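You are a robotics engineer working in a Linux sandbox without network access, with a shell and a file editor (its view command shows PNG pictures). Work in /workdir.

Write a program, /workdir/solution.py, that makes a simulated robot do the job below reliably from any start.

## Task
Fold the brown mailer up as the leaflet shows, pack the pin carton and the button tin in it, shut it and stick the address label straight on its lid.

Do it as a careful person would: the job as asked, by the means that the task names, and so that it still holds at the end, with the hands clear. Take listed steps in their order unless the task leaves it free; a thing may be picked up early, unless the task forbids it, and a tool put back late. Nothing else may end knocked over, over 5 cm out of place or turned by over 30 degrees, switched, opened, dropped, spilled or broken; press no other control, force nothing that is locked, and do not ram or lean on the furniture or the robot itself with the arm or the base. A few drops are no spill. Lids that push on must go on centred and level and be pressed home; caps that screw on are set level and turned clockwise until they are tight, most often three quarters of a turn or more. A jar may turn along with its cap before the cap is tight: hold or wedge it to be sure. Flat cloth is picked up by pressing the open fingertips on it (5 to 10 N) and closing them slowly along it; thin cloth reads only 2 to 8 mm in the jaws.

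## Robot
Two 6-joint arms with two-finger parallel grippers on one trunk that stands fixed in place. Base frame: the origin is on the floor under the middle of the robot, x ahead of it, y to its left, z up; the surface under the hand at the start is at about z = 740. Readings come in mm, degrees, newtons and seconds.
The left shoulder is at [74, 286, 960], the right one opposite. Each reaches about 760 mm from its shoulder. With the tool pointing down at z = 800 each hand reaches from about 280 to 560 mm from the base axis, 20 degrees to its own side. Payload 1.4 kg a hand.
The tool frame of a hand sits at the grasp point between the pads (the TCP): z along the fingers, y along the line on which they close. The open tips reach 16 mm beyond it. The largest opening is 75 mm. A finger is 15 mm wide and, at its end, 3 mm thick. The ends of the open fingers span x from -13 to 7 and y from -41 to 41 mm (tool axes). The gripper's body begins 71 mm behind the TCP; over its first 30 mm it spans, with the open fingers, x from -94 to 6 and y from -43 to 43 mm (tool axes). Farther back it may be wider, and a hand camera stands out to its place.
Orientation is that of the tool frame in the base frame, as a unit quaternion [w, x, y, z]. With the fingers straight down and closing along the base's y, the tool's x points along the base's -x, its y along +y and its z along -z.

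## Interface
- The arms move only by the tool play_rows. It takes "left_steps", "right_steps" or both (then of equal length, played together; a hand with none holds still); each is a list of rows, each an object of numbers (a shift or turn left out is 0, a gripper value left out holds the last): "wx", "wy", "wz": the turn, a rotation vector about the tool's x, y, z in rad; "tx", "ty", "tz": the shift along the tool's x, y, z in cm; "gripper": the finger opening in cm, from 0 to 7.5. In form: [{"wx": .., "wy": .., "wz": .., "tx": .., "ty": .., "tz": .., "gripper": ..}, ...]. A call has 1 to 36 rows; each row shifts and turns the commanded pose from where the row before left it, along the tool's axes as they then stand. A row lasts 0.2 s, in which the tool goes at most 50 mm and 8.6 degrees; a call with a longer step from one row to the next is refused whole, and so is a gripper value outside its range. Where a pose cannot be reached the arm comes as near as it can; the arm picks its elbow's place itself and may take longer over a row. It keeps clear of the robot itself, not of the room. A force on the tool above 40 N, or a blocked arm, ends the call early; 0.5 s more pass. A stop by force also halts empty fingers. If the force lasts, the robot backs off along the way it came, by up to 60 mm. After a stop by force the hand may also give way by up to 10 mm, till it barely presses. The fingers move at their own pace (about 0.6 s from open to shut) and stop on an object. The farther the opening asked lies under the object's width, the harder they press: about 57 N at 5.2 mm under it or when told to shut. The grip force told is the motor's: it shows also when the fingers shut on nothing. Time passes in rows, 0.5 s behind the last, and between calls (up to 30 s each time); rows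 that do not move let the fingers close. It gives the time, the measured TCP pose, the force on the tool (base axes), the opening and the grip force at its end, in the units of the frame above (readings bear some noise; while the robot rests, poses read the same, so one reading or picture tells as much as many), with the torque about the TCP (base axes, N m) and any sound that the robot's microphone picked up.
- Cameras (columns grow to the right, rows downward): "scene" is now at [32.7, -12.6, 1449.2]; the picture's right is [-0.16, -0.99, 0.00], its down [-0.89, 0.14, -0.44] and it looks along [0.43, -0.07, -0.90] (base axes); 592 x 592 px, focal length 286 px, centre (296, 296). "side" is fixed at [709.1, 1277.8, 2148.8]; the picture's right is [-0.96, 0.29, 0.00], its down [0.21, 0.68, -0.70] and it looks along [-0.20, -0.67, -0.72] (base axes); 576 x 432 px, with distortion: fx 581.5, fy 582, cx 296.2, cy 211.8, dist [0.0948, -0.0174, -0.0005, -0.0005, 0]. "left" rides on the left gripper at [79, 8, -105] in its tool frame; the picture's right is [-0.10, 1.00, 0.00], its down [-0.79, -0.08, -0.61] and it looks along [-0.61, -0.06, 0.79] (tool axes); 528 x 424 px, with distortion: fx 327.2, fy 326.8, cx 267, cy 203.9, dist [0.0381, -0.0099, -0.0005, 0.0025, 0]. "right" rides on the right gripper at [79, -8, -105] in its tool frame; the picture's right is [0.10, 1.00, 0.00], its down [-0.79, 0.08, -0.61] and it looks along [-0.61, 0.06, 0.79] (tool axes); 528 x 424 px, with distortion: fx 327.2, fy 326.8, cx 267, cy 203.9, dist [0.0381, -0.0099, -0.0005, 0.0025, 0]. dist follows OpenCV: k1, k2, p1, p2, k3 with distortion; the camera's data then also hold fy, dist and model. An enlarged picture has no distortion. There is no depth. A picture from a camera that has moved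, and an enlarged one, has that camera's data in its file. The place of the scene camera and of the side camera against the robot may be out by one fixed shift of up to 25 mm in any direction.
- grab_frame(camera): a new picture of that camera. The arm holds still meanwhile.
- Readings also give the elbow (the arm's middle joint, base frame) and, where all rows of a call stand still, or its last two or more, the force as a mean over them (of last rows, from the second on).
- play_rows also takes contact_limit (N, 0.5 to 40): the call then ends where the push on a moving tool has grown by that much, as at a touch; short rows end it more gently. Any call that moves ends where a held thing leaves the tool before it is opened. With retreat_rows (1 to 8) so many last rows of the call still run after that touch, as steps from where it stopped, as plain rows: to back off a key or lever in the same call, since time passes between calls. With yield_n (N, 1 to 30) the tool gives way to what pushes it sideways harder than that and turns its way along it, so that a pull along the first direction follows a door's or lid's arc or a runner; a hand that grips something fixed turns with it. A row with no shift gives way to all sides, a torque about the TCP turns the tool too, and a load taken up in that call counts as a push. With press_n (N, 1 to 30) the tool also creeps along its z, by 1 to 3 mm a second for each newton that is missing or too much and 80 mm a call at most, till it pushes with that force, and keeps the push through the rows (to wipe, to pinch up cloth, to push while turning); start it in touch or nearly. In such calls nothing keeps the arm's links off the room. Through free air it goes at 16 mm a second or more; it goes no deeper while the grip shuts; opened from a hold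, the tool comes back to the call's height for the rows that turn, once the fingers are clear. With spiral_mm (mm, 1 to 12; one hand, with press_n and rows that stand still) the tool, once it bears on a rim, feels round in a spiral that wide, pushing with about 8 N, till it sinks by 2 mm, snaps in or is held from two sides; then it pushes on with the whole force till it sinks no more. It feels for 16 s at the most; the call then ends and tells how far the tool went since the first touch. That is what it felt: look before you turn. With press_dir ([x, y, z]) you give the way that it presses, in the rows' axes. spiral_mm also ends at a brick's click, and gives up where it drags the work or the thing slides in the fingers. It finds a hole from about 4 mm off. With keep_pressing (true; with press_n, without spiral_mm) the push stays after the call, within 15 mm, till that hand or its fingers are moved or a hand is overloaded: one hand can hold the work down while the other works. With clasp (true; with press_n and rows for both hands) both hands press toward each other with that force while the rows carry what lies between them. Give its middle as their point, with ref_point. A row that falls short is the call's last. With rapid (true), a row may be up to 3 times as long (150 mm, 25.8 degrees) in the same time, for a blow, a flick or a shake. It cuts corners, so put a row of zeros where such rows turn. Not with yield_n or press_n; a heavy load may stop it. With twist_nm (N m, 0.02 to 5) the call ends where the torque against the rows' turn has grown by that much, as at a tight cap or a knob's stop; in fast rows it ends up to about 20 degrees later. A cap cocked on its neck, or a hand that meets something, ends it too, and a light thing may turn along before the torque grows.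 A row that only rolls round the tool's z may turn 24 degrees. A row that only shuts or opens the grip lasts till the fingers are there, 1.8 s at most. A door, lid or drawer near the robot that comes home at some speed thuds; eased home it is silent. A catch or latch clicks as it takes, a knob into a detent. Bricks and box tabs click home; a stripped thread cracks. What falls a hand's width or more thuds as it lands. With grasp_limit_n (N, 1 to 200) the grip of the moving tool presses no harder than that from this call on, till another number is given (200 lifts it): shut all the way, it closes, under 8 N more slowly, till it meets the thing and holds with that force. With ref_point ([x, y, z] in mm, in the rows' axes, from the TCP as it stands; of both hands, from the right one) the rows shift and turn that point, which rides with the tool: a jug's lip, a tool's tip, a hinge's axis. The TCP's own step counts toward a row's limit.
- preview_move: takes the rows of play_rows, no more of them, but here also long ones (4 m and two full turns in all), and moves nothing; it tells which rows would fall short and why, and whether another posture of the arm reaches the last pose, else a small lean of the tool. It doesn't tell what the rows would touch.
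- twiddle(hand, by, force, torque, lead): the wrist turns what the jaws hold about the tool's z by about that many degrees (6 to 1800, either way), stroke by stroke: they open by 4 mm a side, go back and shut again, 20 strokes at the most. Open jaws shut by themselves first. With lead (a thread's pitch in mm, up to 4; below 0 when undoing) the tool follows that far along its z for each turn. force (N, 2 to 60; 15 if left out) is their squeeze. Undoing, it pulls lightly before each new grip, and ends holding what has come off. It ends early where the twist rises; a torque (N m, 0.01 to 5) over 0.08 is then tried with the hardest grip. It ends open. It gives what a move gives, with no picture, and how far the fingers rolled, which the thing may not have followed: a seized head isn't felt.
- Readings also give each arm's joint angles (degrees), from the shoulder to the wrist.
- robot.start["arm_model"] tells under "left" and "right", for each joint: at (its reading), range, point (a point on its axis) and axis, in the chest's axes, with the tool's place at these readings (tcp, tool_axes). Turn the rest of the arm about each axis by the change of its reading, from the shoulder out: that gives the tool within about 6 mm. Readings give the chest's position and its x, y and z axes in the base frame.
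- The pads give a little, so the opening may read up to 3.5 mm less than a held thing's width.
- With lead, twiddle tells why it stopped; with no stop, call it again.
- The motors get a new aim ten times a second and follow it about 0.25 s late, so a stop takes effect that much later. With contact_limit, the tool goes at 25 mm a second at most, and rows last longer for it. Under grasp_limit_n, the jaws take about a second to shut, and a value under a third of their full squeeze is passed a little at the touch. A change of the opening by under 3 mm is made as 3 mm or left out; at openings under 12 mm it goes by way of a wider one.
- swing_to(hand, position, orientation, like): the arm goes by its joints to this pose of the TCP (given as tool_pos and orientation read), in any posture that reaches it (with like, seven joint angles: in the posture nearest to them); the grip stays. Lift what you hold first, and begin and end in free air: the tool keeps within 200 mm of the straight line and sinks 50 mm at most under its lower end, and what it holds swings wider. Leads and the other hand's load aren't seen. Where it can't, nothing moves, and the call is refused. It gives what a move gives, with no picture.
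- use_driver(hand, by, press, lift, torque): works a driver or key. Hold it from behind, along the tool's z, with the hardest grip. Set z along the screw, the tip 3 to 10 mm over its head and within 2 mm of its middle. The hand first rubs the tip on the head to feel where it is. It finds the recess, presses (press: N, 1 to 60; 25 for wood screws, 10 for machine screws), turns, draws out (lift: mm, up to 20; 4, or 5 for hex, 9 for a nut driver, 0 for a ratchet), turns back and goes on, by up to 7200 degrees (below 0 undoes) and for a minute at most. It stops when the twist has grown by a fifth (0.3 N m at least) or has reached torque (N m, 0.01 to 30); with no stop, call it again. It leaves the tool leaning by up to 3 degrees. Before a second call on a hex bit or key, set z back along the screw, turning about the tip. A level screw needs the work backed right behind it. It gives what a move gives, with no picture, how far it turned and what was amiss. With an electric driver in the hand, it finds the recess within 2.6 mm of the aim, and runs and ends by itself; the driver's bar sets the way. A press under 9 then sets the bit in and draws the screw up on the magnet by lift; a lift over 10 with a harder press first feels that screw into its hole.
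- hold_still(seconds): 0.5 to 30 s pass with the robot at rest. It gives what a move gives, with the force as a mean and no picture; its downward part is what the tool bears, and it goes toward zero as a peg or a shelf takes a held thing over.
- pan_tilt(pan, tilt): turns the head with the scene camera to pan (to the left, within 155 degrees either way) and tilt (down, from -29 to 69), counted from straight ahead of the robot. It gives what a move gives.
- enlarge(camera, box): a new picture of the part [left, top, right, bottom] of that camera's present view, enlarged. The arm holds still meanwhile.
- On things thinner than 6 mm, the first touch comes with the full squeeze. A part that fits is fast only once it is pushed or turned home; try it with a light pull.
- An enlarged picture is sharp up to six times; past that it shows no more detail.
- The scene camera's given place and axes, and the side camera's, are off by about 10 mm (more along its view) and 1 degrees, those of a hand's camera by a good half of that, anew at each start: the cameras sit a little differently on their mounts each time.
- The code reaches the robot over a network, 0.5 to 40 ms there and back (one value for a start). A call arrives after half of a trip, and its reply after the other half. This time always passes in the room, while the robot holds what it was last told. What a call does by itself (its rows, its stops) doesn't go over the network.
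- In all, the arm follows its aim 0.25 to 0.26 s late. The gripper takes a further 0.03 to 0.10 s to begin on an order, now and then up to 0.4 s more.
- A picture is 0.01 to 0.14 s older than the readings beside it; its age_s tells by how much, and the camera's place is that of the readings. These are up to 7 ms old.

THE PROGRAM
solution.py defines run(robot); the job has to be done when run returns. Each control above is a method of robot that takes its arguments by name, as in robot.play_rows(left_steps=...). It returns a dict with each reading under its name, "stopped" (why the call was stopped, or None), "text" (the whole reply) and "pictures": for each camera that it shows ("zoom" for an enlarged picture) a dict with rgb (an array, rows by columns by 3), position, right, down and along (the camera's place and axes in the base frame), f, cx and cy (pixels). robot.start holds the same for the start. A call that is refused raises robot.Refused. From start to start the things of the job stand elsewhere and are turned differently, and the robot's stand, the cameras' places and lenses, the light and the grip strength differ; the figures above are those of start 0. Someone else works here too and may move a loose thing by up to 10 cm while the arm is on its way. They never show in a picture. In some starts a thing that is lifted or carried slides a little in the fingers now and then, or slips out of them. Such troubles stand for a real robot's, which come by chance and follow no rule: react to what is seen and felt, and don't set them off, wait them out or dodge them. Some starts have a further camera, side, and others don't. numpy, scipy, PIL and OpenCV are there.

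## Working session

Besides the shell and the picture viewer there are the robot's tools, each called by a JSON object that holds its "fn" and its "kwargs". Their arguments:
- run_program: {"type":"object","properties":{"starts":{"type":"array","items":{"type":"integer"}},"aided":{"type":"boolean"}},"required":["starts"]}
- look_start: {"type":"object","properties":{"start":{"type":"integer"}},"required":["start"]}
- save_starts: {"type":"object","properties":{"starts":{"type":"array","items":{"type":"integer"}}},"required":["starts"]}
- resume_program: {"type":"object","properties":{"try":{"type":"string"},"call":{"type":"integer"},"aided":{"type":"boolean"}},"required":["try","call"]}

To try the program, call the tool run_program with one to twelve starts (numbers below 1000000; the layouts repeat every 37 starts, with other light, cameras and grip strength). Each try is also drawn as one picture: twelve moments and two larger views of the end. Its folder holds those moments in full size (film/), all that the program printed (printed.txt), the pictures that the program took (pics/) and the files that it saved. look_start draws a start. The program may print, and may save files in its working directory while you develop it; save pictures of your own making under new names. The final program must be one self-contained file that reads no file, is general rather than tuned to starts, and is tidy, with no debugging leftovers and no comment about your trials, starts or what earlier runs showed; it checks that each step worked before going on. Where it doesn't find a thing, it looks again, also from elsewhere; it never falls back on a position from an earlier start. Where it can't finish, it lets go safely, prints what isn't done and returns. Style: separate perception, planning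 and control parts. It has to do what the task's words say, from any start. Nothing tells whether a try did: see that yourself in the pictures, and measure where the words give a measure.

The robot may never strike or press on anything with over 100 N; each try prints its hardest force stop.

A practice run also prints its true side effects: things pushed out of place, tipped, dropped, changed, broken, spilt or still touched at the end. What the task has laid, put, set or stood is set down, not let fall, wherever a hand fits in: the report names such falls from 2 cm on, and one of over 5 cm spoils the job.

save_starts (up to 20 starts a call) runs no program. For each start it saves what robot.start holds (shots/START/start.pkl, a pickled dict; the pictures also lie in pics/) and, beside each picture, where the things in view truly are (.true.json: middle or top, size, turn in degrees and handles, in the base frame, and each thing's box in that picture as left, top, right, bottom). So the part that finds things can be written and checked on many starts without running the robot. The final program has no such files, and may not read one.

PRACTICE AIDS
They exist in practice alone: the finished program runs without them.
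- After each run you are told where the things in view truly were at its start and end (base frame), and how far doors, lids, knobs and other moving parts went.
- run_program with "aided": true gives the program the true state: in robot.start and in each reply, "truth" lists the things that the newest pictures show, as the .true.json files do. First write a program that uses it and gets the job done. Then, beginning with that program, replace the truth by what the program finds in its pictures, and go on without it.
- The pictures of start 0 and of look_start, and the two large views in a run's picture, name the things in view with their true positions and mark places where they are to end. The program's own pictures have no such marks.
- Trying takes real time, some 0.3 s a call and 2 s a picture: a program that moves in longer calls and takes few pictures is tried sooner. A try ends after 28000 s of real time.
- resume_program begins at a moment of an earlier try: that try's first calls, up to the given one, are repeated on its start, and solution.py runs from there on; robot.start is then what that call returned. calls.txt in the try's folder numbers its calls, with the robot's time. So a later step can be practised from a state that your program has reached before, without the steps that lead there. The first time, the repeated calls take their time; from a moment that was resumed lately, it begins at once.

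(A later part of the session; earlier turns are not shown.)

```bash
cd /workdir && cat src/h_job.py
```

```text
# =========================================================================== control: the job

class Job:
    """Does the steps one after the other, and looks after each whether it has worked."""

    def __init__(self, robot):
        self.motion, self.world = Motion(robot), World()
        self.arms = self.motion.arms
        self.planner = Planner(self.world, self.arms)
        self.hands = Hands(self.motion, Eyes(robot, self.arms), self.planner)
        self.lookout = Lookout(self.hands)
        self.packed = []  # the corners of the items in the mailer, against its base
        self.tried = 0  # strokes made so far for the step in hand

    @property
    def mailer(self):
        return self.world.mailer

    def slide(self, route):
        """Slide the mailer along a route, as far as the hands can go."""
        plan, place = self.planner.tow(route)
        if plan:
            done = self.hands.perform(plan)
        else:
            strokes, place = self.planner.drag(route)
            if not strokes:
                self.planner.shunned.extend(route[1:])
                return
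            done = self.hands.drag(strokes)
        if done:
            self.world.mailer = self.mailer.but(place)
        self.lookout.look()

    def attempts(self, count):
        """Count some attempts, with more and more liberty to do things in another way."""
        for attempt in range(count):
            self.planner.whim = 5 * attempt
            yield attempt

    def prepare(self, what, ways, **options):
        """A plan for one of the strokes that ways gives, the mailer being slid to where it can be made."""
        self.planner.shunned.clear()
        for _ in range(10):
            strokes, holds = ways()
            plan = self.planner.here(strokes, holds, **options)
            if plan:
                return plan
            route = self.planner.route(strokes, holds, 24, **options)
            if route is None:
                break
            self.slide(route)
            self.planner.whim += 3
        raise Trouble("there is no room on the table for " + what)

    def level(self):
        """A mailer that has tipped onto its lid is patted down; if it tips again, its back wall is folded further."""
        for attempt in range(3):
            if self.mailer["rear"] > 4:
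                self.hands.perform(self.prepare("setting the mailer down", lambda: (
                    wall_pushes(self.mailer.but(rear=0), "back", 100) if attempt else (pats(self.mailer), None))))
                self.lookout.look()

    def achieve(self, what, done, ways, tries=6):
        """Repeat the strokes that ways gives until done says so."""
        for self.tried in self.attempts(tries):
            self.level()
            if done():
                return
            self.hands.perform(self.prepare(what, ways))
            self.lookout.look()
        if not done():
            raise Trouble(what + " did not work")

    def set_up(self):
        self.lookout.calibrate()
        self.lookout.survey()
        self.lookout.look()

    def lay_out(self):
        """Turn the flat mailer so that its front is about towards the robot; later steps slide it on as they need."""
        for _ in self.attempts(6):
            route = self.planner.route(front_folds(self.mailer.but(front=45), [59]))
            if route is None or norm((route[-1] - route[0]) * [1, 1, 3]) < 70:
                return
            self.slide(route)

    def raise_walls(self):
        """The back wall is half raised first, as a low lid tips the mailer and an upright one is in the hands' way."""
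        def lift(name, least):
            self.achieve(f"lifting the {name} wall", lambda: self.mailer[name] > least,
                         lambda: (lifts(self.mailer, name), None), 8)

        def push(name, least, top):
            self.achieve(f"folding the {name} wall", lambda: self.mailer[name] > least,
                         lambda: wall_pushes(self.mailer, name, top + min(2 * self.tried, 7)))
        lift("back", 27)
        lift("front", 39)
        self.achieve("folding the front wall", lambda: self.mailer["front"] > 62, lambda: (front_folds(self.mailer), None), 4)
        push("back", 42, 100)
        push("front", 75, 149)
        push("back", 83, 149)

    def turn_ears(self):
        for name in ("back_earR", "front_earR", "back_earL", "front_earL"):
            self.achieve("turning an ear in", lambda: self.mailer[name] > 68,
                         lambda: ear_pushes(self.mailer, name), 6)

    def close_sides(self):
        for letter in "LRLR":
            if not self.mailer.side_is_home(letter):
                self.close_side(letter)

    def close_side(self, letter):
        """A side that looks closed, but whose tabs were not heard to click, is pressed twice more."""
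        def done():
            return self.mailer.side_is_home(letter) and (self.motion.clicks > clicks or len(pressings) > 1)

        def ways():
            for ear in ("back_ear" + letter, "front_ear" + letter):
                if self.mailer[ear] < 58:
                    return ear_pushes(self.mailer, ear)
            if self.mailer["outer" + letter] < 32:
                return side_lifts(self.mailer, letter)
            lean = self.mailer["back"] + self.mailer["lid"] / 2
            loose = not any(map(self.mailer.side_is_home, "LR"))
            if loose and not 84.5 < lean < 90 and not {self.tried - 2, self.tried - 1} <= settings:
                settings.add(self.tried)
                return back_settings(self.mailer)
            if self.mailer.side_is_home(letter):
                pressings.add(self.tried)
            return roll_overs(self.mailer, letter)
        settings, pressings, clicks = set(), set(), self.motion.clicks
        self.achieve("closing a side", done, ways, 10)

    def pack(self, name, x, squeeze):
        """Set an item down in the mailer, x to the right of its middle, holding it with a force of squeeze."""
        def picks(arm):
            plans = {pitch: self.planner.here(item_picks(self.mailer, things[name], pitch, squeeze), spare=[name], arms=[arm])
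                     for pitch in ITEM_PITCHES}
            return {pitch: plan for pitch, plan in plans.items() if plan}

        def ways():
            drops.update({drop: pitch for pitch in pitches for drop in item_drops(self.mailer, name, item_grip(pitch), squeeze, x)})
            return list(drops), None

        def in_place(arm):
            return confirmed or self.lookout.still_at(arm, name, things[name].T)

        things = self.world.things
        for attempt in self.attempts(10):
            before, drops = things[name], {}
            self.lookout.find_item(name)
            confirmed = attempt > 0 and gap(before.T, things[name].T)[0] < 5
            if self.mailer.holds(things[name]):
                item = things.pop(name)
                self.packed.append(apply(inverse(self.mailer.base) @ item.T, item.outline))
                return
            arm = max(self.arms, key=lambda arm: len(picks(arm)))
            pitches = list(picks(arm))
            if pitches:
                drop = self.prepare("packing", ways, spare=ITEMS, arms=[arm])
                self.hands.make_way(arm, self.mailer.base @ drop.stroke.poses)
                pick = picks(arm).get(drops[drop.stroke])
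                if pick and self.hands.perform(pick, check=in_place):
                    self.transfer(name, pick, x, squeeze)
            elif attempt % 2 == 0 and norm((self.mailer.place - self.planner.HANDY)[:2]) > 130:  # it may be in the hand's way
                route = self.planner.route(item_drops(self.mailer, name, item_grip(ITEM_PITCHES[1]), squeeze, x), away=80)
                if route is not None:
                    self.slide(route)
            else:
                plan, shift = self.planner.fetch(name)
                if self.hands.perform(plan, check=in_place):
                    things[name] = things[name].at(frame(shift) @ things[name].T)
        raise Trouble(f"packing the {name} did not work")

    def transfer(self, name, pick, x, squeeze):
        """Carry an item that has been picked up into the mailer; if that cannot be done, put it back."""
        arm, base, item = pick.arm, self.mailer.base, self.world.things.pop(name)
        grip = inverse(item.T) @ base @ pick.stroke.work[-1].pose
        try:
            self.set_down(arm, name, grip, x, squeeze)
            T = arm.pose @ inverse(grip)
            item = item.at(level_frame([*T[:2, 3], bearing(T[:3, 0])], item.T[2, 3]))
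        except Trouble:
            self.hands.carry(arm, base @ pick.stroke.poses[-1], item_load(name, grip))
            self.motion.follow(arm, pick.stroke.work[::-1], base)
        finally:
            self.world.things[name] = item
        self.hands.busy.discard(arm)

    def set_down(self, arm, name, grip, x, squeeze):
        """Lower a held item into the mailer and let go of it, unless it slips out on the way."""
        def holding():
            return abs(arm.opening - ITEMS[name][1]) < 6

        def planned(grip):
            return self.planner.here(item_drops(self.mailer, name, grip, squeeze, x, floor), spare=ITEMS, arms=[arm])

        floor = ITEM_HEIGHT * any((corners[:, 0] * np.sign(x)).max() > 4 for corners in self.packed)
        for _ in range(4):
            plan = planned(grip)
            if not (holding() and plan):
                break
            self.hands.make_way(arm, self.mailer.base @ plan.stroke.poses)
            arrived = self.hands.carry(arm, self.mailer.base @ plan.stroke.poses[0], item_load(name, grip))
            if arrived and self.hands.mailer_stays(arm):
                drop = (planned(self.lookout.grip_on(arm, name, grip)) or plan).stroke
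                if holding() and self.motion.follow(arm, [step._replace(opening=0) for step in drop.work], self.mailer.base):
                    self.hands.finish(arm, drop)
                    return
        if arm.opening > 8:
            raise Trouble(f"the {name} cannot be set down")

    def fold_wing(self, letter):
        self.achieve("folding a wing", lambda: self.mailer["wing" + letter] > 90 - 2 * self.tried,
                     lambda: (wing_folds(self.mailer, letter), wall_holds(self.mailer, self.mailer)), 4)

    def fold_tuck(self):
        """The tuck flap is to keep enough of its fold to be guided in, and enough spring to keep the lid shut."""
        self.achieve("folding the tuck flap", lambda: self.mailer["tuck"] > 57 - self.tried,
                     lambda: tuck_folds(self.mailer, 112 + 3 * self.tried))

    def shut_lid(self):
        def ways():
            if self.mailer["lid"] > 63 and self.mailer["tuck"] > 85:
                return lid_presses(self.mailer), None
            return tuck_ins(self.mailer)
        self.achieve("shutting the lid", lambda: self.mailer["lid"] > 87, ways, 5)

    def take_label(self):
        """Peel the label off its feeder; gives the hand's grip on it and the plan for pressing it on, or None."""
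        def picks(arm):
            plans = {grip: self.planner.here(label_picks(self.mailer, label, grip), spare=["feeder"], arms=[arm])
                     for grip in LABEL_GRIPS}
            return {grip: plan for grip, plan in plans.items() if plan}

        def ways():
            lays.update({lay: grip for grip in grips for lay in label_lays(self.mailer, grip, grips[grip].stroke.merit)})
            return label_dabs(self.mailer, [(0, 22)]), list(lays)

        def in_place(arm):
            return self.tried > 0 and gap(before, label)[0] < 5 or self.lookout.still_at(arm, "label", label)

        before = self.world.label
        self.lookout.find_label()
        label, lays = self.world.label, {}
        arm = max(self.arms, key=lambda arm: len(picks(arm)))
        grips = picks(arm)
        if not grips:
            raise Trouble("the label is out of reach")
        plan = self.prepare("sticking the label on", ways, arms=[self.planner.other(arm)])
        pick = picks(arm).get(lays[plan.hold])
        if pick and (self.hands.perform(pick, check=in_place) or arm.opening < 3):
            return lays[plan.hold], plan
        return None

    def lay_label(self, grip, plan):
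        """Bring the held label square over its place, lay it on and press it, and let go; False if it is not in the hand."""
        presser, press, arm, lay = plan
        move, load = np.eye(4), TIP + [[-30, 0, LABEL_FREE], [30, 0, LABEL_FREE]]
        for _ in range(3):
            self.hands.make_way(arm, self.mailer.base @ lay.poses)
            if self.hands.carry(arm, self.mailer.base @ lay.poses[0], load) and self.hands.mailer_stays(arm):
                break
        self.hands.travel(presser, self.planner.vantage(presser, 20))
        for _ in range(5):
            self.motion.follow(arm, [lay.work[1]._replace(exact=False)], move @ self.mailer.base)
            label = self.lookout.label_in(arm, grip)
            if label is None:
                self.hands.back_off(arm)
                return False
            more = squaring(self.mailer, label)
            far, angle = gap(label, more @ label)
            if far < 4 and angle < 1.2:
                break
            move = blend(move, more @ move, 0.8)
        if self.hands.work(arm, lay.work[2:], move):
            pressing = self.hands.begin(presser, press)
            self.hands.finish(arm, lay, move)
            if pressing:
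                self.hands.finish(presser, press)
        return True

    def stick_label(self):
        spots, taken = list(product((-18, 18), (34, 17, 0, -17, -35))), None
        for self.tried in self.attempts(5):
            if self.lookout.label_on_lid() is None:
                try:
                    taken = self.take_label()
                except Trouble:
                    if not taken:  # else it may still cling to a finger
                        raise
                if taken:
                    self.lay_label(*taken)
                self.lookout.look()
            elif self.hands.perform(self.prepare("pressing the label on", lambda: (label_dabs(self.mailer, spots), None))):
                self.lookout.look()
                label = self.lookout.label_on_lid()
                if label is not None and abs(bearing(label[:3, 0])) < 6:
                    return
                break
        raise Trouble("the label does not lie straight on the lid")

    def stand_clear(self):
        self.hands.let_go()
        for arm in self.arms:
            self.hands.go(arm, self.planner.parked(arm))

    def steps(self):
        """What is to be done, in the leaflet's order."""
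        return {
            "finding the things": self.set_up,
            "laying the mailer out": self.lay_out,
            "raising the front and back walls": self.raise_walls,
            "turning the ears in": self.turn_ears,
            "closing the sides": self.close_sides,
            "packing the button tin": lambda: self.pack("button tin", 34, 12),
            "packing the pin carton": lambda: self.pack("pin carton", -32, 6),
            "folding the right wing": lambda: self.fold_wing("R"),
            "folding the tuck flap": self.fold_tuck,
            "folding the left wing": lambda: self.fold_wing("L"),
            "shutting the lid": self.shut_lid,
            "sticking the label on": self.stick_label,
            "seeing that the lid stays shut": self.shut_lid,
        }


def run(robot):
    job, troubles = Job(robot), (Trouble, robot.Refused)
    left = job.steps()
    try:
        for name, step in list(left.items()):
            try:
                step()
            except troubles:
                job.hands.let_go()
                if job.lookout.seen:
                    job.lookout.look()
                step()
            del left[name]
    except troubles as trouble:
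        print(f"Stopped: {trouble}. Not done: {', '.join(left)}.")
    try:
        job.stand_clear()
    except troubles as trouble:
        print(f"The hands are not parked: {trouble}.")
```

```bash
cd /workdir && cat src/e_strokes.py | head -330
```

```text
# =========================================================================== planning: the strokes

# Where along its crease, and how far out, a flat flap has a free edge.
EDGES = {"front": list(product((-65, -35, 35, 65), [57.6])), "back": [(-102, 55.5), (102, 55.5)]}
# Where along its crease and how far out a raised flap can be pinched, with the hand's heading and pitch.
EAR_GRIPS = [(x, 38, heading, pitch) for x, heading in ((-124, 0), (124, 180)) for pitch in (46, 50, 53)]
GRIPS = {"front": [(x, 32 + pitch / 5, heading, pitch) for x, heading, pitch in product((-52, -30, 0, 30, 52), (0, 180), (0, 22, 35, 45))] + EAR_GRIPS,
         "back": list(product((-112, 112), [122], (0, 180), (10, 28, 45))),
         **dict.fromkeys(("innerL", "innerR"), list(product((-22, 0, 22), [32], (0, 180), (0, 15, 30, 45, 58))))}


def sprung_back(degrees):
    """What a crease keeps of a fold at which it was held for some seconds."""
    return max(0, 0.62 * (degrees - 14))


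def lowest_corner(pitch, y=0.0):
    """Point of a fingertip that touches first."""
    return TIP + [np.clip(pitch, -6.5, 6.5), y, 0]


def over_flap(degrees, radius, x=0.0):
    """Point of a crease's frame that lies on the flap when it is folded that far."""
    return np.array([x, radius * cosd(degrees), radius * sind(degrees)])


def presses(mailer, within, force=18):
    """Ways to hold the mailer down with the fingertips; it turns the less the nearer to its middle they are."""
    spots = mirrored([(50, -15), (50, 15), (128, -25), (128, 0), (128, 25), (180, 0)]) + [(0, y) for y in (-70, 0, 80, 150)]
    blank, strokes = Mailer(mailer.place), []
    for (x, y), heading, pitch in product(spots, range(0, 360, 20), (8, 22, 36)):
        R, tip = attitude(heading, pitch), lowest_corner(pitch)
        if abs(x) < within and blank.distances(np.array([x, y, 0]))[mailer.flat].min() <= 0:
            def at(z, pace, back=0):
                return Step(tool_at(np.array([x, y, z]) - back * R[:, 2], R, tip), 0, pace, shape=mailer)
            above, on = at(25, 25, 50), at(1, 5)
            strokes.append(Stroke([above, at(14, 20), on, on._replace(force=-force * EZ, foot=tip)],
                                  [on, at(12, 8), above], [x, y, 0], (), -np.hypot(x, y) / 3))
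    return roomy(strokes, mailer, 6)


def side_grips(mailer, held=None):
    """Ways to hold the mailer by a finished side wall, in another shape if that is given."""
    strokes, held = [], held or mailer
    for (letter, x), heading, pitch in product((("L", -89.9), ("R", 89.9)), (90, -90), (0, 15, 28, 40)):
        if mailer.side_is_home(letter) and mailer["tuck"] < 25:
            R = attitude(heading, pitch)
            above, on = (tool_at(np.array([x, -10, 34]) - back * R[:, 2], R) for back in (85, 0))
            tipped = held.folded("base") @ on
            foot = apply(inverse(tipped), [93.3 * np.sign(held["heel"]), 0, 0])
            strokes.append(Stroke([Step(above, 36), Step(on, 36, exact=True), Step(on, 0, wait=0.2),
                                   Step(tipped, 0, force=-4 * EZ, foot=foot, shape=held)],
                                  [Step(on, 0), Step(on, 36, wait=0.2), Step(above, 36)], (), side_panels(letter), 10))
    return roomy(strokes, mailer)


def rim_presses(mailer):
    """Ways to hold the mailer down by the top of a side wall, clear of the lid's wings."""
    strokes = []
    for (letter, x), heading, pitch, lean in product((("L", -89), ("R", 89)), (90, -90), (0, 15, 30, 42), (17, 23)):
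        R = turn(EY, lean * np.sign(x)) @ attitude(heading, pitch)
        above, near, on = (Step(tool_at(np.array([x, -18, z]) - back * R[:, 2], R, lowest_corner(pitch)), 0)
                           for z, back in ((70, 60), (66, 0), (60, 0)))
        work = [above, near._replace(exact=True), on._replace(pace=3), on._replace(pace=5, force=-10 * EZ)]
        strokes.append(Stroke(work, [on._replace(pace=5), near, above], [x, -18, 0], side_panels(letter), -lean))
    return roomy(strokes, mailer.but(lid=60), 1)


def with_holds(mailer, strokes, within=150):
    """The strokes, and the ways in which the other hand can hold the mailer without meeting what they fold."""
    def room(step, shape):
        balls, moved = Arm.hand_balls(step.pose[None], step.opening)[0], gap(shape.frames, mailer.frames)[1] > 0.01
        return np.min(shape.distances(balls)[moved] - Arm.RADII[:len(balls)], initial=500)

    shapes = {step.shape for stroke in strokes[:1] for step in stroke.steps if step.shape}
    holds = side_grips(mailer) + presses(mailer, within)
    return strokes, [hold for hold in holds if all(room(hold.work[-1], shape) > 8 for shape in shapes)]


def firm_spots(mailer):
    """The mailer with its low sides pressed flat, and the points at which it can then be pressed on."""
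    low = [name for letter in "LR" if mailer.slope("inner" + letter) < 16 for name in side_panels(letter)[:3]]
    mailer = mailer.but(**dict.fromkeys(low, 0))
    half = [(62, 0), (122, 0), (182, 0), (115, -80), (115, 80), (45, -80), (45, 100), (100, 170), (40, 235)]
    spots = np.c_[mirrored(half), np.ones(2 * len(half))]
    return mailer, spots[mailer.distances(spots)[mailer.flat].min(0) < 2]


def hovering(poses):
    return frame(25 * EZ) @ poses @ frame(-50 * EZ)


def dragging(poses, force=9):
    """The stroke of one of two hands that slide the mailer; all but the last three steps of its leave are the slide."""
    def at(pose, pull=0):
        return Step(pose, 0, 5 + 6 * np.any(pull), force=force * (TABLE_FRICTION * pull - EZ), foot=lowest_corner(90))
    pulls = unit(np.gradient(poses[:, :3] @ np.r_[TIP, 1], axis=0))
    work = [Step(hovering(poses[0]), 0), Step(frame(14 * EZ) @ poses[0], 0, 20), Step(poses[0], 0, 5), at(poses[0])]
    slide = [at(pose, pull) for pose, pull in zip(poses, pulls)] + [at(poses[-1])]
    return Stroke(work, slide + [Step(frame(6 * EZ) @ poses[-1], 0, 8), Step(hovering(poses[-1]), 0, 25)])


def lid_holds(mailer):
    """Ways to hold the shut mailer under two fingertips."""
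    strokes = []
    for heading, pitch in product(range(0, 360, 20), (7, 22, 36)):
        above, near, on = (Step(tool_at(z * EZ, attitude(heading, pitch), lowest_corner(pitch)), 64, pace)
                           for z, pace in ((115, 15), (68, 15), (58, 4)))
        strokes.append(Stroke([above, near, on, on._replace(force=-7 * EZ)], [on, above], (), ["lid"]))
    return strokes


def handles(mailer):
    """Ways in which one hand can take hold of the mailer to move it."""
    if mailer["lid"] > 85:
        return lid_holds(mailer)
    return wall_holds(mailer, mailer.but(front=max(mailer["front"], 86))) if mailer["front"] > 60 else []


def towing(grip, moves):
    """The stroke of a hand that takes hold of the mailer and leads it through some moves."""
    held = grip.work[-1]._replace(pace=10)
    poses = moves @ held.pose
    if held.opening:
        pulls = TABLE_FRICTION * norm(held.force) * unit(np.gradient(poses[:, :3, 3], axis=0))
        tow = [held._replace(pose=pose, force=held.force + pull) for pose, pull in zip(poses, pulls)]
    else:
        tow = [held._replace(pose=frame(1.5 * EZ) @ pose, force=None) for pose in poses]
    return Stroke(grip.work + tow, [step._replace(pose=moves[-1] @ step.pose) for step in grip.leave])


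def lifts(mailer, name, tops=(58, 50, 42, 34)):
    """Ways to raise a low flap: one fingertip stands at its crease, the other takes its edge, and the hand rolls."""
    C, now = mailer.crease(name), max(mailer[name], 0)
    if name == "back":
        tops = [min(68, 74 - now)]  # with a low back wall the lid's weight would tip the mailer
    else:
        tops = [top for top in tops if sprung_back(now + top) > now + 3]
    strokes = []
    for (x, length), heading, pitch, top in product(EDGES[name], (0, 180), (0, 10, 18), tops):
        span, inner = length * cosd(now) + 2, -cosd(heading) / 2
        if name == "back" and x * inner > 0:
            x += np.sign(x) * 0.6 * now  # a finger widens upward, and must not meet the lid

        def at(roll, z, opening, y=-3):
            R = turn(EX, roll) @ attitude(heading, pitch)
            return C @ tool_at(np.array([x, y, z]), R, lowest_corner(pitch, inner * opening))

        def rolled(roll, press, squeeze, wait=0, share=1):
            return Step(at(roll, 1.4, span), span - 12, 6, wait, squeeze, -press * C[:3, :3] @ [0, 0.1, 1],
                        lowest_corner(pitch, inner * span * share), shape=mailer.but(**{name: now + roll + 3}))
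        wide, loose, kept = span + 9, min(75, span + 16), mailer.but(**{name: sprung_back(now + top + 4)})
        work = [Step(at(-2.8, 60, wide, -6), wide), Step(at(-2.8, 6, wide, -6), wide, 20, exact=True),
                Step(at(-2.8, 1, wide, -6), wide, 3), rolled(-2.8, 20, 14, 0, 0.7)._replace(opening=wide),
                rolled(-2.8, 20, 14, 0.6, 0.7), rolled(0, 18, 14), rolled(3, 17, 14), rolled(min(top - 5, 28), 17, 14),
                rolled((top + min(top, 28)) / 2, 17, 8), rolled(top, 16, 8, 7)]
        rest = max(0, kept[name] - now - 3)
        leave = [rolled(rest, 12, 8), rolled(rest, 4, 200, 0.6)._replace(opening=loose, pose=at(rest, 1.4, loose)),
                 Step(at(rest, 25, loose), loose, 8, shape=kept), Step(at(0, 75, loose), loose, 20, shape=kept)]
        if name == "back":  # a pat on the side wall, in case the mailer has tipped onto its lid
            leave += [Step(at(0, z, 0, -40), 0, pace, shape=kept) for z, pace in ((70, 20), (0, 9), (10, 4), (70, 20))]
        strokes.append(Stroke(work, leave, apply(C, [x, -3, 0]), hanging_on(name), top - pitch / 2))
    return roomy(strokes, mailer)


def front_folds(mailer, tops=(59, 52, 45)):
    """Ways to fold the half raised front wall over: upright fingers shut on it, and the hand rolls."""
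    C, strokes = mailer.crease("front"), []
    for x, heading, pitch, top in product((-60, -25, 25, 60), (0, 180), (0, 12, 24), tops):
        def at(roll, z, opening, y=0, **options):
            tip = lowest_corner(pitch, -cosd(heading) * opening / 2)
            return Step(C @ frame(x * EX, turn(EX, roll)) @ tool_at(np.array([0, y, z]), attitude(heading, pitch), tip), opening, **options)

        def rolled(roll, **options):
            press = np.interp(roll, [0, 45, 59], [1, 3, 7])
            return at(roll, 15, 0, force=-press * EZ, shape=mailer.but(front=90 + roll), **options)
        wide, kept = min(75, 58 * cosd(mailer["front"]) + 24), mailer.but(front=sprung_back(90 + top))
        work = [at(0, 75, wide, -10), at(0, 15, wide, -10, exact=True), at(0, 15, 0, pace=3, wait=0.4, shape=mailer.but(front=90)),
                rolled(top / 2), rolled(top, wait=9)]
        leave = [rolled(top / 2), rolled(0), at(0, 15, 34, -8, shape=kept, wait=0.4), at(0, 75, 34, -8, shape=kept)]
        strokes.append(Stroke(work, leave, apply(C, [x, -3, 0]), hanging_on("front"), 2 * top - pitch / 4))
    return roomy(strokes, mailer)


def pats(mailer):
    """Ways to set the base of a mailer that has tipped onto its lid down again."""
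    level, strokes = mailer.but(rear=0), []
    for x, heading, pitch in product((-175, 175), range(0, 360, 30), (8, 25)):
        high, low = (Step(tool_at(np.array([x, 12, z]), attitude(heading, pitch), lowest_corner(pitch)), 0, 8, shape=level) for z in (75, 0))
        strokes.append(Stroke([high, low._replace(wait=1.5)], [high], [x, 12, 0]))
    return roomy(strokes, mailer, 6)


def gripped(mailer, name):
    """The mailer once a flap is between shut fingers, which cannot lie as low as the flap can."""
    return mailer.but(**{name: mailer[name] + max(0, 33 - mailer.slope(name))})


def pinches(mailer, name, course, way_back, wait=0, press=0):
    """Ways to take a flap by its faces and to lead the mailer through the shapes of a course and of the way back."""
    first = gripped(mailer, name)
    under = 57 * sind(first[name] - mailer[name]) + np.interp(first.slope(name), [33, 70], [7, 12]) + 2 * abs(mailer["heel"])
    nearest = ((under + 3) * cosd(first.slope(name)) + 1 - first.crease(name)[2, 3]) / sind(first.slope(name))
    reach = 120 if any(abs(mailer[each]) > 15 for each in hanging_on(name)[1:] if "ear" in each) else 140
    strokes = []
    for x, radius, heading, pitch in (grip for grip in GRIPS[name] if abs(grip[0]) < reach):
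        radius = max(radius, nearest + 7 * sind(pitch))

        def at(shape, opening, back=0, **options):
            angle = shape[name]
            R = turn(EX, angle - 90) @ attitude(heading, pitch)
            spot = over_flap(angle, radius, x) + over_flap(angle + 90, max(0, opening / 2 - under)) - back * R[:, 2]
            return Step(shape.crease(name) @ tool_at(spot, R), opening, shape=shape, **options)
        work = [at(first, under + 16, 70)._replace(shape=mailer), at(first, under + 16, exact=True), at(first, 0, wait=0.2)]
        work += [at(shape, 0, force=-press * EZ if press else None) for shape in course]
        work[-1] = work[-1]._replace(wait=wait)
        if course[-1]["heel"]:
            work[-1] = work[-1]._replace(foot=apply(inverse(work[-1].pose), [93.3 * np.sign(course[-1]["heel"]), -54, 0]))
        leave = [at(shape, 0) for shape in way_back]
        leave += [leave[-1]._replace(opening=26, wait=0.2), leave[-1]._replace(opening=30, pose=leave[-1].pose @ frame(-70 * EZ))]
        strokes.append(Stroke(work, leave, (), hanging_on(name) if abs(x) > 90 else [name]))
    return roomy(strokes, mailer)


def wall_pushes(mailer, name, top):
    """Ways to push a lifted wall over with the shut fingertips.

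    The back wall is at first pushed by a wing, whose crease would break if it bore more than that first light push.
    To stay upright a wall has to be pressed well past the angle at which its ears meet the side walls.
    """
    now, kept = mailer[name], min(max(sprung_back(top), mailer[name] + 6), 88)
    rising = np.r_[np.arange(now, min(top, 136), 14), [angle for angle in (137, 144) if angle < top], top]
    angles = np.r_[rising, np.arange(min(top - 12, 137), kept, -14), kept]
    shapes, C, last = [mailer.but(**{name: angle}) for angle in angles], mailer.crease(name), len(rising) - 1
    normals = np.array([C[:3, :3] @ over_flap(angle + 90, 1) for angle in angles])
    forces = np.outer(np.interp(angles, [134, 144, 152], [0, 11, 21]), -EZ)
    over, strokes = np.interp(angles, [92, 134], [0, 1]), []
    ends = (-40, 40) if name == "back" else (-68, -24, 24, 68)
    for end, heading, lean, twist in product(ends, range(0, 360, 15), (45, 58, 72), range(0, 360, 30)):
        way = np.array([(105, 124), (90, 90), (90, 90), (40, 47)]) * [np.sign(end), 1] if name == "back" else [(end, 47)] * 4
        xs, outs = (np.interp(angles, [34, 62, 92, 134], column) for column in np.transpose(way))
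        spots = [apply(C, over_flap(*row)) for row in zip(angles, outs, xs)]
        R = attitude(heading, lean + over * (14 - lean)) @ turn(EZ, twist)
        if normals[0] @ R[0, :, 2] < -0.52:
            continue
        depths, tips = np.transpose([sunk(tool_at(spot, each), shape, hanging_on(name)) for spot, each, shape in zip(spots, R, shapes)])

        def at(i, off=0, back=0, **options):
            spot = spots[i] - (depths[i] + off) * normals[i] - back * R[i, :, 2]
            force = forces[i] + (angles[i] > now and not off) * normals[i] * 90 / norm(spots[i][1:] - C[1:3, 3])
            return Step(tool_at(spot, R[i]), 0, 10, force=force, shape=shapes[i], **options)
        if max(depths) < 17 and (name == "front" or (depths - tips)[(angles > 60) & (angles < 130)].max() < 2):
            work = [at(0, 8, 55), at(0, 8, exact=True)] + [at(i) for i in range(last)] + [at(last, wait=7)]
            leave = [at(i) for i in range(last + 1, len(angles) - 1)] + [at(-1, 8), at(-1, 14, 55)]
            strokes.append(Stroke(work, leave, apply(C, [end, 0, 0]), hanging_on(name), -max(depths)))
    return with_holds(mailer, roomy(strokes, mailer, 6), 200 if name == "back" else 150)


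def sunk(pose, mailer, names):
    """How far the shut fingers at a pose, and how far just their tips, have to be drawn back to lie outside some panels."""
    balls, radii, panels = Arm.hand_balls(pose[None], 0)[0, Arm.FINGERS], Arm.RADII[Arm.FINGERS], among(names)
    sides, faces = mailer.planes[:-1, panels], mailer.planes[-1, panels]
    under = (sides[..., :3] @ balls.T + sides[..., 3:]).max(0) < radii
    depths = np.max(faces[:, :3] @ balls.T + faces[:, 3:] + radii + CARD / 2, 0, where=under, initial=0)
    return depths.max(), depths[Arm.TIPS].max()


def wall_holds(mailer, held):
    """Ways to hold the mailer in a shape by a finished side wall, or else by its front wall."""
    kept = mailer.but(front=max(mailer["front"], 86))
    return side_grips(mailer, held) + pinches(mailer, "front", mailer.towards(held, 2), [kept], press=5)


def back_settings(mailer):
    """Ways to stand the back wall so that its ears lie low and its wings still let the inner walls pass."""
    upright = mailer.but(back=88 - mailer["lid"] / 2)
    return with_holds(mailer, pinches(mailer, "back", [upright], [upright], 2), 200)


def side_lifts(mailer, letter):
    """Ways to draw an outer wall up by its inner wall, which the other hand tips off the table."""
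    outer, inner, far = "outer" + letter, "inner" + letter, "outer" + "LR".replace(letter, "")
    held = mailer.but(front=91, heel=8 if letter == "L" else -8, **{far: max(mailer[far], 8)})
    up, kept = (held.but(**{outer: angle, "top" + letter: min(held["top" + letter], 4), inner: 4}) for angle in (90, sprung_back(90)))
    strokes = pinches(held, inner, gripped(held, inner).towards(up, 8), up.towards(kept, 3), 3)
    return strokes, wall_holds(mailer, held)


def pushes(mailer, name, top, spot, wait, arch=0, firm=0):
    """Ways to push a flap over with the shut fingertips at a spot (along its crease, out).

    Midway they rise by arch, and push by firm (N) harder than the crease's spring asks.
    """
    folded, kept = mailer.but(**{name: top}), mailer.but(**{name: sprung_back(top) - top / 14})
    shapes, last = [mailer] + mailer.towards(folded, 8) + folded.towards(kept, 3), 8
    creases, angles = np.array([shape.crease(name) for shape in shapes]), np.array([shape[name] for shape in shapes])
    normals = np.array([C[:3, :3] @ over_flap(angle + 90, 1) for C, angle in zip(creases, angles)])
    rests = [max(angles[0], sprung_back(angle)) for angle in np.maximum.accumulate(angles)]
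    forces = normals * CREASE_SPRING * crease_length(name) * np.maximum(angles - rests, 0)[:, None] / spot[1]
    forces[:last] += normals[:last] * firm * np.interp(angles[:last], [0, 50, top], [0.6, 1, 0])[:, None]
    points = np.array([apply(C, over_flap(angle, spot[1], spot[0])) for C, angle in zip(creases, angles)])
    points[:last, 2] += arch * np.interp(angles[:last], [0, 30, 60, 130], [0, 0.7, 1, 0])
    shares, strokes = (angles - angles[0]) / (top - angles[0]), []
    for heading, lean, swing, twist in product(range(0, 360, 18), (25, 40, 55), (0, 30, 55), range(0, 360, 40)):
        R = turn(creases[0, :3, 0], swing * shares) @ attitude(heading, lean) @ turn(EZ, twist)
        facing = np.einsum("nij,ni->nj", R, normals)

        def at(i, off=0, rise=0, **options):
            force, off = forces[i] * (not off), off + CARD / 2 + np.abs(facing[i]) @ [6.5, 3, 0]
            pose = tool_at(points[i] - off * normals[i] + rise * (EZ - R[i, :, 2]) / 2, R[i])
            return Step(pose, 0, force=force, shape=shapes[i], **options)
        if facing[0, 2] > -0.4 and facing[last, 2] > 0:
            work = [at(0, 20, 70), at(0, 20, exact=True)] + [at(i) for i in range(last)] + [at(last, wait=wait)]
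            leave = [at(i) for i in range(last + 1, len(shapes) - 1)] + [at(-1, 7), at(-1, 9, 70)]
            strokes.append(Stroke(work, leave, (), hanging_on(name), top / 2 - swing / 10))
    return roomy(strokes, mailer, 6)


def ear_pushes(mailer, name):
    """Ways to turn an ear in, wholly or by half. Pushed high up, it would bend its wall in and jam on the card below."""
    def low(step):
        balls, radii = Arm.hand_balls(step.pose[None], 0)[0, Arm.FINGERS], Arm.RADII[Arm.FINGERS]
        return (step.shape.distances(balls)[among([name])][0] > radii)[balls[:, 2] > 34].all()
    spot = (-12 * np.sign(mailer.crease(name)[2, 0]), 37)
    strokes = [stroke for top in (145, 90) if top > mailer[name] + 60 for stroke in pushes(mailer, name, top, spot, top / 24, 7)]
    return with_holds(mailer, [stroke for stroke in strokes
                               if all(low(step) for step in stroke.work if 5 < step.shape[name] < 50)])
```

```bash
cd /workdir && sed -n 330,602p src/e_strokes.py
```

```text
def roll_overs(mailer, letter):
    """Ways to roll a raised side over the ears and to press it home, while the other hand keeps the front upright.

    The leading fingertip rides on the inner wall; the trailing one comes to lie outside the outer wall.
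    A front wall that leant inward would bar the side's top with its corner.
    """
    upright = mailer.but(front=87.5)
    holds, mailer = wall_holds(mailer, upright), upright
    side, (outer, top, inner) = 1 if letter == "R" else -1, side_panels(letter)[:3]
    now, curl = mailer[outer], mailer[top] + mailer[inner]

    def riding(upright, curled, roll, off=CARD / 2, out=190):
        more = max(0, curled - curl)
        bend = min(90, mailer[top] + 0.7 * more)
        shape = mailer.but(**{outer: upright, top: bend, inner: curl + more - bend})
        x, _, z = apply(shape.folded(inner), [side * out, 0, -off]) * [side, 1, 1]
        opening = (4 - (x - 93.3) * sind(upright) + z * cosd(upright)) / sind(upright + roll)
        return x, z, roll, np.clip(opening, 45, 70), shape

    def scooping(upright, radius, roll, off):
        _, x, z = over_flap(upright, radius) + over_flap(upright - 90, off) + over_flap(180 - roll, 75)
        return 93.3 + x, z, roll, 75, mailer.but(**{outer: upright})

    def astride(x, z, opening, angle):
        return x, z, 0, opening, mailer.but(**{outer: 90, top: 90, inner: angle})

    if curl < 78:
        way = [riding(now, 0, 40, 40, 225), riding(now, 0, 40, 18), riding(now + 8, curl + 22, 40),
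               riding(75, curl + 22, 40), riding(90, curl + 28, 38), riding(90, max(80, curl + 28), 33)]
    else:
        roll = np.clip(90 - now, 30, 55)
        way = [scooping(now, 115, roll, 8), scooping(now, 36, roll, 7), scooping(72, 46, 38, 1), scooping(90, 44, 38, 2)]
    way += [riding(90, max(130, curl + 10), 20, out=196), astride(62, 26, 35, 52), astride(63, 8, 33, 66)]
    if mailer.side_is_home(letter):  # it may stand with its tabs beside their slots
        way = [astride(68, z, 40, 90) for z in (100, 70, 10)]
    home, strokes = mailer.but(**{outer: 90, top: 90, inner: 90}), []
    for pitch in (26, 34, 42):
        def at(x, z, roll, opening, shape=home, press=0, **options):
            R = attitude(90, pitch, side * roll)
            tip = lowest_corner(pitch, side * opening / 2)
            return Step(tool_at(np.array([side * x, -4, z]), R, tip), opening, force=-press * EZ, foot=tip, shape=shape,
                        **options)
        work = [at(*way[0]), at(*way[1], exact=True)] + [at(*row, pace=8) for row in way[2:-1]]
        work += [at(*way[-1], pace=8, wait=1), at(86.9, 12, 0, 6, pace=5, wait=0.2), at(81.9, 12, 0, 16, wait=0.2)]
        for z, snug in ((16, 8), (36, 8), (16, 7.5)):  # sliding down the double wall draws the tabs into their slots
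            x = 89.9 - snug / 2
            work += [at(81.9, z, 0, 16), at(x, z, 0, snug, wait=0.2), at(x, z - 2, 0, snug, press=27, pace=8),
                     at(x, z - 10, 0, snug), at(81.9, z - 5, 0, 16, wait=0.2)]
        leave = [at(58, 16, 0, 60), at(52, 85, 0, 75)]
        strokes.append(Stroke(work, leave, [side * 85, 0, 0], side_panels(letter)))
    return roomy(strokes, mailer), holds


def astride_lid(shape, panel, side, pitch, spot, opening, back=0, **options):
    """A step in which the fingers lie astride a panel of the lid; spot is between their tips, against a wing's crease."""
    R = turn(EX, -90) @ attitude(90 + 90 * side, pitch)
    point = (np.array(spot) + 82.3 * EX) * [side, 1, 1] - back * R[:, 2]
    return Step(shape.folded(panel) @ tool_at(point, R, TIP - 5 * EX), opening, shape=shape, **options)


def wing_folds(mailer, letter):
    """Ways to lay a wing flat on the lid: one fingertip leads it round, the other stays behind the lid, and they shut.

    A crease that is still stiff is first broken in by turning the wing between the fingers.
    """
    name, side = "wing" + letter, 1 if letter == "R" else -1
    soft, broken, over, flat, kept = (mailer.but(**{name: angle}) for angle in (max(mailer[name], 16), 44, 120, 171, 103))
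    strokes = []
    for pitch, y in ((34, 178), (42, 172), (50, 165), (58, 158), (64, 144), (70, 146)):
        def pinching(shape, opening, back=0, **options):
            return astride_lid(shape, name, side, pitch, (26, 168, 0), opening, back, **options)

        def at(shape, off=0, back=0, **options):
            angle, early = shape[name], np.interp(shape[name], [60, 130], [1, 0])
            _, x, z = over_flap(angle, 24 + 11 * early) + over_flap(angle - 90, off + CARD / 2) - max(0, 4 * cosd(angle)) * EZ
            behind = max(np.interp(angle, [100, 125], [13, CARD / 2]) + off / 3, 14 - z)
            spot = x, y + (167 - y) * early, (z - behind) / 2
            return astride_lid(shape, "lid", side, pitch, spot, z + behind, back, **options)
        work = [at(soft, 18, 60), at(soft, 18, exact=True), at(soft, pace=5)]
        if mailer[name] < soft[name]:
            work[:0] = [pinching(mailer, 30, 70), pinching(mailer, 30, exact=True), pinching(mailer, 0, wait=0.4),
                        pinching(broken, 0, wait=1), pinching(soft, 0), pinching(soft, 24, wait=0.4), pinching(soft, 24, 60)]
        work += [at(shape, pace=5, force=shape.folded(name)[:3, 2] * np.interp(shape[name], [50, 120, 140], [3, 1.8, 0]))
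                 for shape in soft.towards(over, 6) + over.towards(flat, 2)]
        work.append(at(flat, wait=6)._replace(opening=0))
        leave = [at(shape, pace=8) for shape in flat.towards(kept, 4)] + [at(kept, 8), at(kept, 12, 60)]
        strokes.append(Stroke(work, leave, (), [name, "lid", "tuck"] if mailer["tuck"] < 15 else [name, "lid"]))
    return roomy(strokes, mailer)


def lid_grips(mailer):
    """Ways to hold the upright lid, and by it the mailer, at a side whose wing is not yet folded."""
    strokes = []
    for (name, side), pitch, y in product((("wingL", -1), ("wingR", 1)), (50, 58, 66), (150, 165)):
        def at(opening, back=0, **options):
            ahead = 49 * sind(max(0, mailer[name])) if opening else 0
            return astride_lid(mailer, "lid", side, pitch, (-20, y, ahead / 2), opening + ahead, back, **options)
        if mailer[name] < 45:
            work, leave = [at(36, 95), at(36, exact=True), at(0, wait=0.4)], [at(30, wait=0.4), at(30, 95)]
            strokes.append(Stroke(work, leave, (), [name, "lid"]))
    return roomy(strokes, mailer)


def tuck_folds(mailer, top):
    """Ways to push the tuck flap over while the other hand keeps the lid upright, or at least the mailer in place."""
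    firm = 5.5 if mailer["tuck"] < 15 else 2.5
    strokes = [stroke for x in (-45, 45) for stroke in pushes(mailer, "tuck", top, (x, 37), 7, firm=firm)]
    return strokes, lid_grips(mailer) or wall_holds(mailer, mailer)


def tuck_ins(mailer):
    """Ways to lower the lid astride its front crease; the leading fingertip guides the tuck flap behind the front wall.

    The trailing fingertip first loads the lid's spring, so that the lid does not give way when the flap is bent.
    """
    lid, tuck, strokes = mailer["lid"], mailer["tuck"], []
    for heading, pitch, slant in product((0, 180), (10, 25, 40, 50), (8, 18)):
        def step(shape, spot, finger, opening, roll=0, pace=5, **options):
            tip = lowest_corner(pitch, -finger * cosd(heading) * opening / 2)
            R = turn(EX, roll) @ attitude(heading, pitch)
            return Step(tool_at(spot + 10 * cosd(heading) * EX, R, tip), opening, pace, foot=tip, shape=shape, **options)

        def lowering(lid, tuck=tuck, out=199, off=0, up=0, roll=0, push=0, **options):
            shape = mailer.but(lid=lid, tuck=tuck)
            spot = apply(shape.folded("lid"), [0, out, -CARD / 2 - off]) + up * EZ
            return step(shape, spot, -1, 75, roll, 7, force=push * shape.folded("lid")[:3, 2], **options)

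        def guiding(lid, tuck, radius, push=0, **options):
            shape, roll = mailer.but(lid=lid, tuck=tuck), np.interp(tuck, [60, 100], [0, slant])
            spot = apply(shape.folded("tuck"), [0, 216.6 + radius, -CARD / 2])
            force = shape.folded("tuck")[:3, 2] * (tuck - mailer["tuck"]) / 20 + shape.folded("lid")[:3, 2] * push
            opening = min(75, (radius * sind(tuck) + CARD) / cosd(lid - roll))
            return step(shape, spot, 1, opening, roll, 4, force=force, **options)._replace(foot=TIP)
        work = [lowering(lid, off=8, up=60), lowering(lid, off=8, exact=True)]
        work += [lowering(angle, push=1.3) for angle in np.linspace(lid, 52, 4)]
        work += [guiding(52, angle, 40) for angle in np.linspace(tuck, 104, 4)]
        work += [guiding(53, 112, 36, wait=0.6), guiding(62, 113, 31, 1), guiding(71, 110, 23, 2, wait=0.6)]
        work += [lowering(71, 104, 186, roll=slant / 2, push=1.5, wait=0.4), lowering(91, 88, 194, push=3),
                 lowering(91, 88, 194, push=8, wait=4)]
        leave = [lowering(91, 88, 194), lowering(91, 88, 194, up=70)]
        strokes.append(Stroke(work, leave, [0, -30, 0], ["lid", "tuck"], slant / 2))
    return roomy(strokes, mailer), rim_presses(mailer)


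def lid_presses(mailer):
    """Ways to press the lid home."""
    shut, strokes = mailer.but(lid=91, tuck=89), []
    for heading, pitch in product(range(0, 360, 30), (10, 25)):
        def at(shape, up=0, **options):
            spot = apply(shape.folded("lid"), [0, 200, -CARD / 2]) + up * EZ
            return Step(tool_at(spot, attitude(heading, pitch), lowest_corner(pitch)), 0, 6, shape=shape, **options)
        work = [at(mailer, 60), at(mailer, 10)] + [at(shape) for shape in mailer.towards(shut, 3)]
        strokes.append(Stroke(work + [at(shut, force=-14 * EZ, wait=8)], [at(shut), at(shut, 70)], [0, -34, 0], ["lid"]))
    return roomy(strokes, mailer)


ITEM_PITCHES = (27, 31, 35)  # slants at which the hand fits between the mailer's front and its lid


def item_grip(pitch, heading=0):
    """Tool frame, against an item's middle, in which the fingers lie against its long sides."""
    return tool_at(np.array([-5 * cosd(heading), 0, -4.5]), attitude(heading, pitch), lowest_corner(pitch))


def item_load(name, grip):
    """The lower corners of a held item, against the tool."""
    return apply(inverse(grip), rectangle(*ITEMS[name]) - ITEM_HEIGHT / 2 * EZ)


def item_picks(mailer, item, pitch, squeeze):
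    """Ways to pick an item up by its long sides."""
    strokes, T = [], inverse(mailer.base) @ item.T
    for heading in (0, 180):
        def at(up, opening, **options):
            return Step(frame(up * EZ) @ T @ item_grip(pitch, heading), opening, squeeze=squeeze, **options)
        work = [at(60, 75), at(24, 75, exact=True), at(0, 75, pace=6, wait=0.2), at(0, 0, wait=1.6)]
        strokes.append(Stroke(work, [at(22, 0, pace=6)]))
    return strokes


def item_drops(mailer, name, grip, squeeze, x, floor=0):
    """Ways to set a held item down lengthwise in the mailer, on a floor of that height."""
    strokes, width = [], ITEMS[name][1]
    for yaw in (90, -90):
        def at(up, opening=0, aside=0, **options):
            spot = [x - aside * np.sign(x), 2.5 - max(0, up - 70) / 2, CARD / 2 + ITEM_HEIGHT / 2 + floor + up]
            return Step(frame(spot, turn(EZ, yaw)) @ grip, opening or width, squeeze=squeeze, **options)
        work = [at(95), at(66, exact=True), at(10, pace=8), at(-1, pace=3)]
        strokes.append(Stroke(work, [at(0, width + 7, 1, wait=0.6), at(24, width + 7, 1, pace=6), at(95, width + 7, 8)], [x, 0, 0],
                              side_panels("R" if x > 0 else "L")))
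    return roomy(strokes, mailer)


def item_slides(mailer, item, shift):
    """Ways to slide an item over the table under two fingertips."""
    strokes, T = [], inverse(mailer.base)
    for heading, pitch in product(range(0, 360, 30), (7, 25, 42)):
        def at(share, up, press=0, pull=0, pace=8):
            tip, force = lowest_corner(pitch), press * (pull * unit(shift) - EZ)
            pose = tool_at(item.T[:3, 3] + share * shift + (ITEM_HEIGHT / 2 + up) * EZ, attitude(heading, pitch), tip)
            return Step(T @ pose, 24, pace, force=T[:3, :3] @ force, foot=tip)
        work = [at(0, 50), at(0, 8)._replace(exact=True), at(0, 0, 4, pace=3), at(0, 0, 4, 0.5), at(1, 0, 4, 0.5), at(1, 0, 4)]
        strokes.append(Stroke(work, [at(1, 0), at(1, 50)]))
    return strokes


LABEL_FREE = 73  # how far the label stands out of the fingers
LABEL_GRIPS = list(product((0, -15, 15, -30, 30, -45, 45), (1, -1)))  # degrees off the label's length, and which finger is on top


def label_grip(along, up, dip, swing, flip):
    """Tool frame, against the flat label, that holds its near end dipping towards the far end."""
    return tool_at(np.array([18 * sind(swing), along, up]), turn(EX, -dip) @ turn(EZ, swing) @ np.c_[flip * EX, -flip * EZ, EY])


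def peeled(length, dip, *grip):
    """Tool frame at which so much of the label is off what it sticks to."""
    return label_grip(LABEL[1] / 2 - LABEL_FREE + length * (1 - cosd(dip)), length * sind(dip), dip, *grip)


def label_picks(mailer, label, grip):
    """Ways to lift the end of the label that stands out of its feeder, to shut on it, and to peel it off."""
    strokes, T = [], inverse(mailer.base) @ label
    for dip in (20, 32, 44, 54, 62):
        def at(length, opening, back=0, **options):
            return Step(T @ peeled(length, dip, *grip) @ frame(-back * EZ), opening, **options)
        work = [at(0, 30, 45), at(0, 30, 18, exact=True), at(0, 30, pace=5, exact=True),
                at(11, 26, pace=3), at(17, 12, pace=2, wait=0.4), at(17, 0, wait=1.2)]
        strokes.append(Stroke(work, [at(length, 0, pace=4) for length in (80, 110)], merit=-abs(dip - 35) / 2))
    return strokes


def label_seat(mailer):
    """Frame of the label on the lid, as on the leaflet."""
    return mailer.folded("lid") @ frame([20, 165.5, -CARD / 2], turn(EX, 180))


def label_lays(mailer, grip, merit):
    """Ways to roll the label onto the lid from its far end on."""
    strokes = []
    for dip in (24, 32, 40, 48, 56):
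        def at(pose, opening=0, shift=(0, 0, 0), **options):
            return Step(label_seat(mailer) @ frame(shift) @ pose @ frame(-grip[1] * opening / 2 * EY), opening, **options)
        first = label_grip(LABEL[1] / 2 - LABEL_FREE * cosd(dip + 6), LABEL_FREE * sind(dip + 6), dip, *grip)
        work = [at(first, shift=40 * EZ), at(first, shift=7 * EZ, exact=True), at(first, pace=2)]
        work += [at(peeled(length, dip, *grip), pace=4) for length in (60, 35, 14)]
        leave = [at(peeled(14, dip, *grip), 14, (0, -back, up), pace=pace, wait=wait)
                 for back, up, pace, wait in ((0, 0, 2, 0.8), (24, 0, 2, 0), (50, 30, 8, 0))]
        strokes.append(Stroke(work, leave, (), ["lid"], merit - dip / 2 - abs(grip[0]) / 2))
    return strokes


def squaring(mailer, label):
    """The move that brings the far edge of a label that is held over the lid level, and square above its place."""
    seat, end = mailer.base @ label_seat(mailer), LABEL[1] / 2 * EY
    shift = (apply(seat, end) - apply(label, end)) * [1, 1, 0]
    return twist_about(apply(label, end), np.r_[np.cross(label[:3, 0], seat[:3, 0]), shift])


def label_dabs(mailer, spots):
    """Ways to press the label on at some spots, one after the other."""
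    strokes = []
    for heading, pitch in product(range(0, 360, 20), (15, 30, 45)):
        def at(spot, up, **options):
            pose = tool_at(apply(label_seat(mailer), [*spot, up]), attitude(heading, pitch), lowest_corner(pitch))
            return Step(pose, 0, 6, **options)
        work = [at(spots[0], 50)]
        for spot in spots:
            work += [at(spot, 8), at(spot, 0), at(spot, 0, force=-7 * EZ, wait=0.2), at(spot, 0), at(spot, 8)]
        strokes.append(Stroke(work[:-2], work[-2:] + [at(spots[-1], 50)], (), ["lid"]))
    return strokes
```

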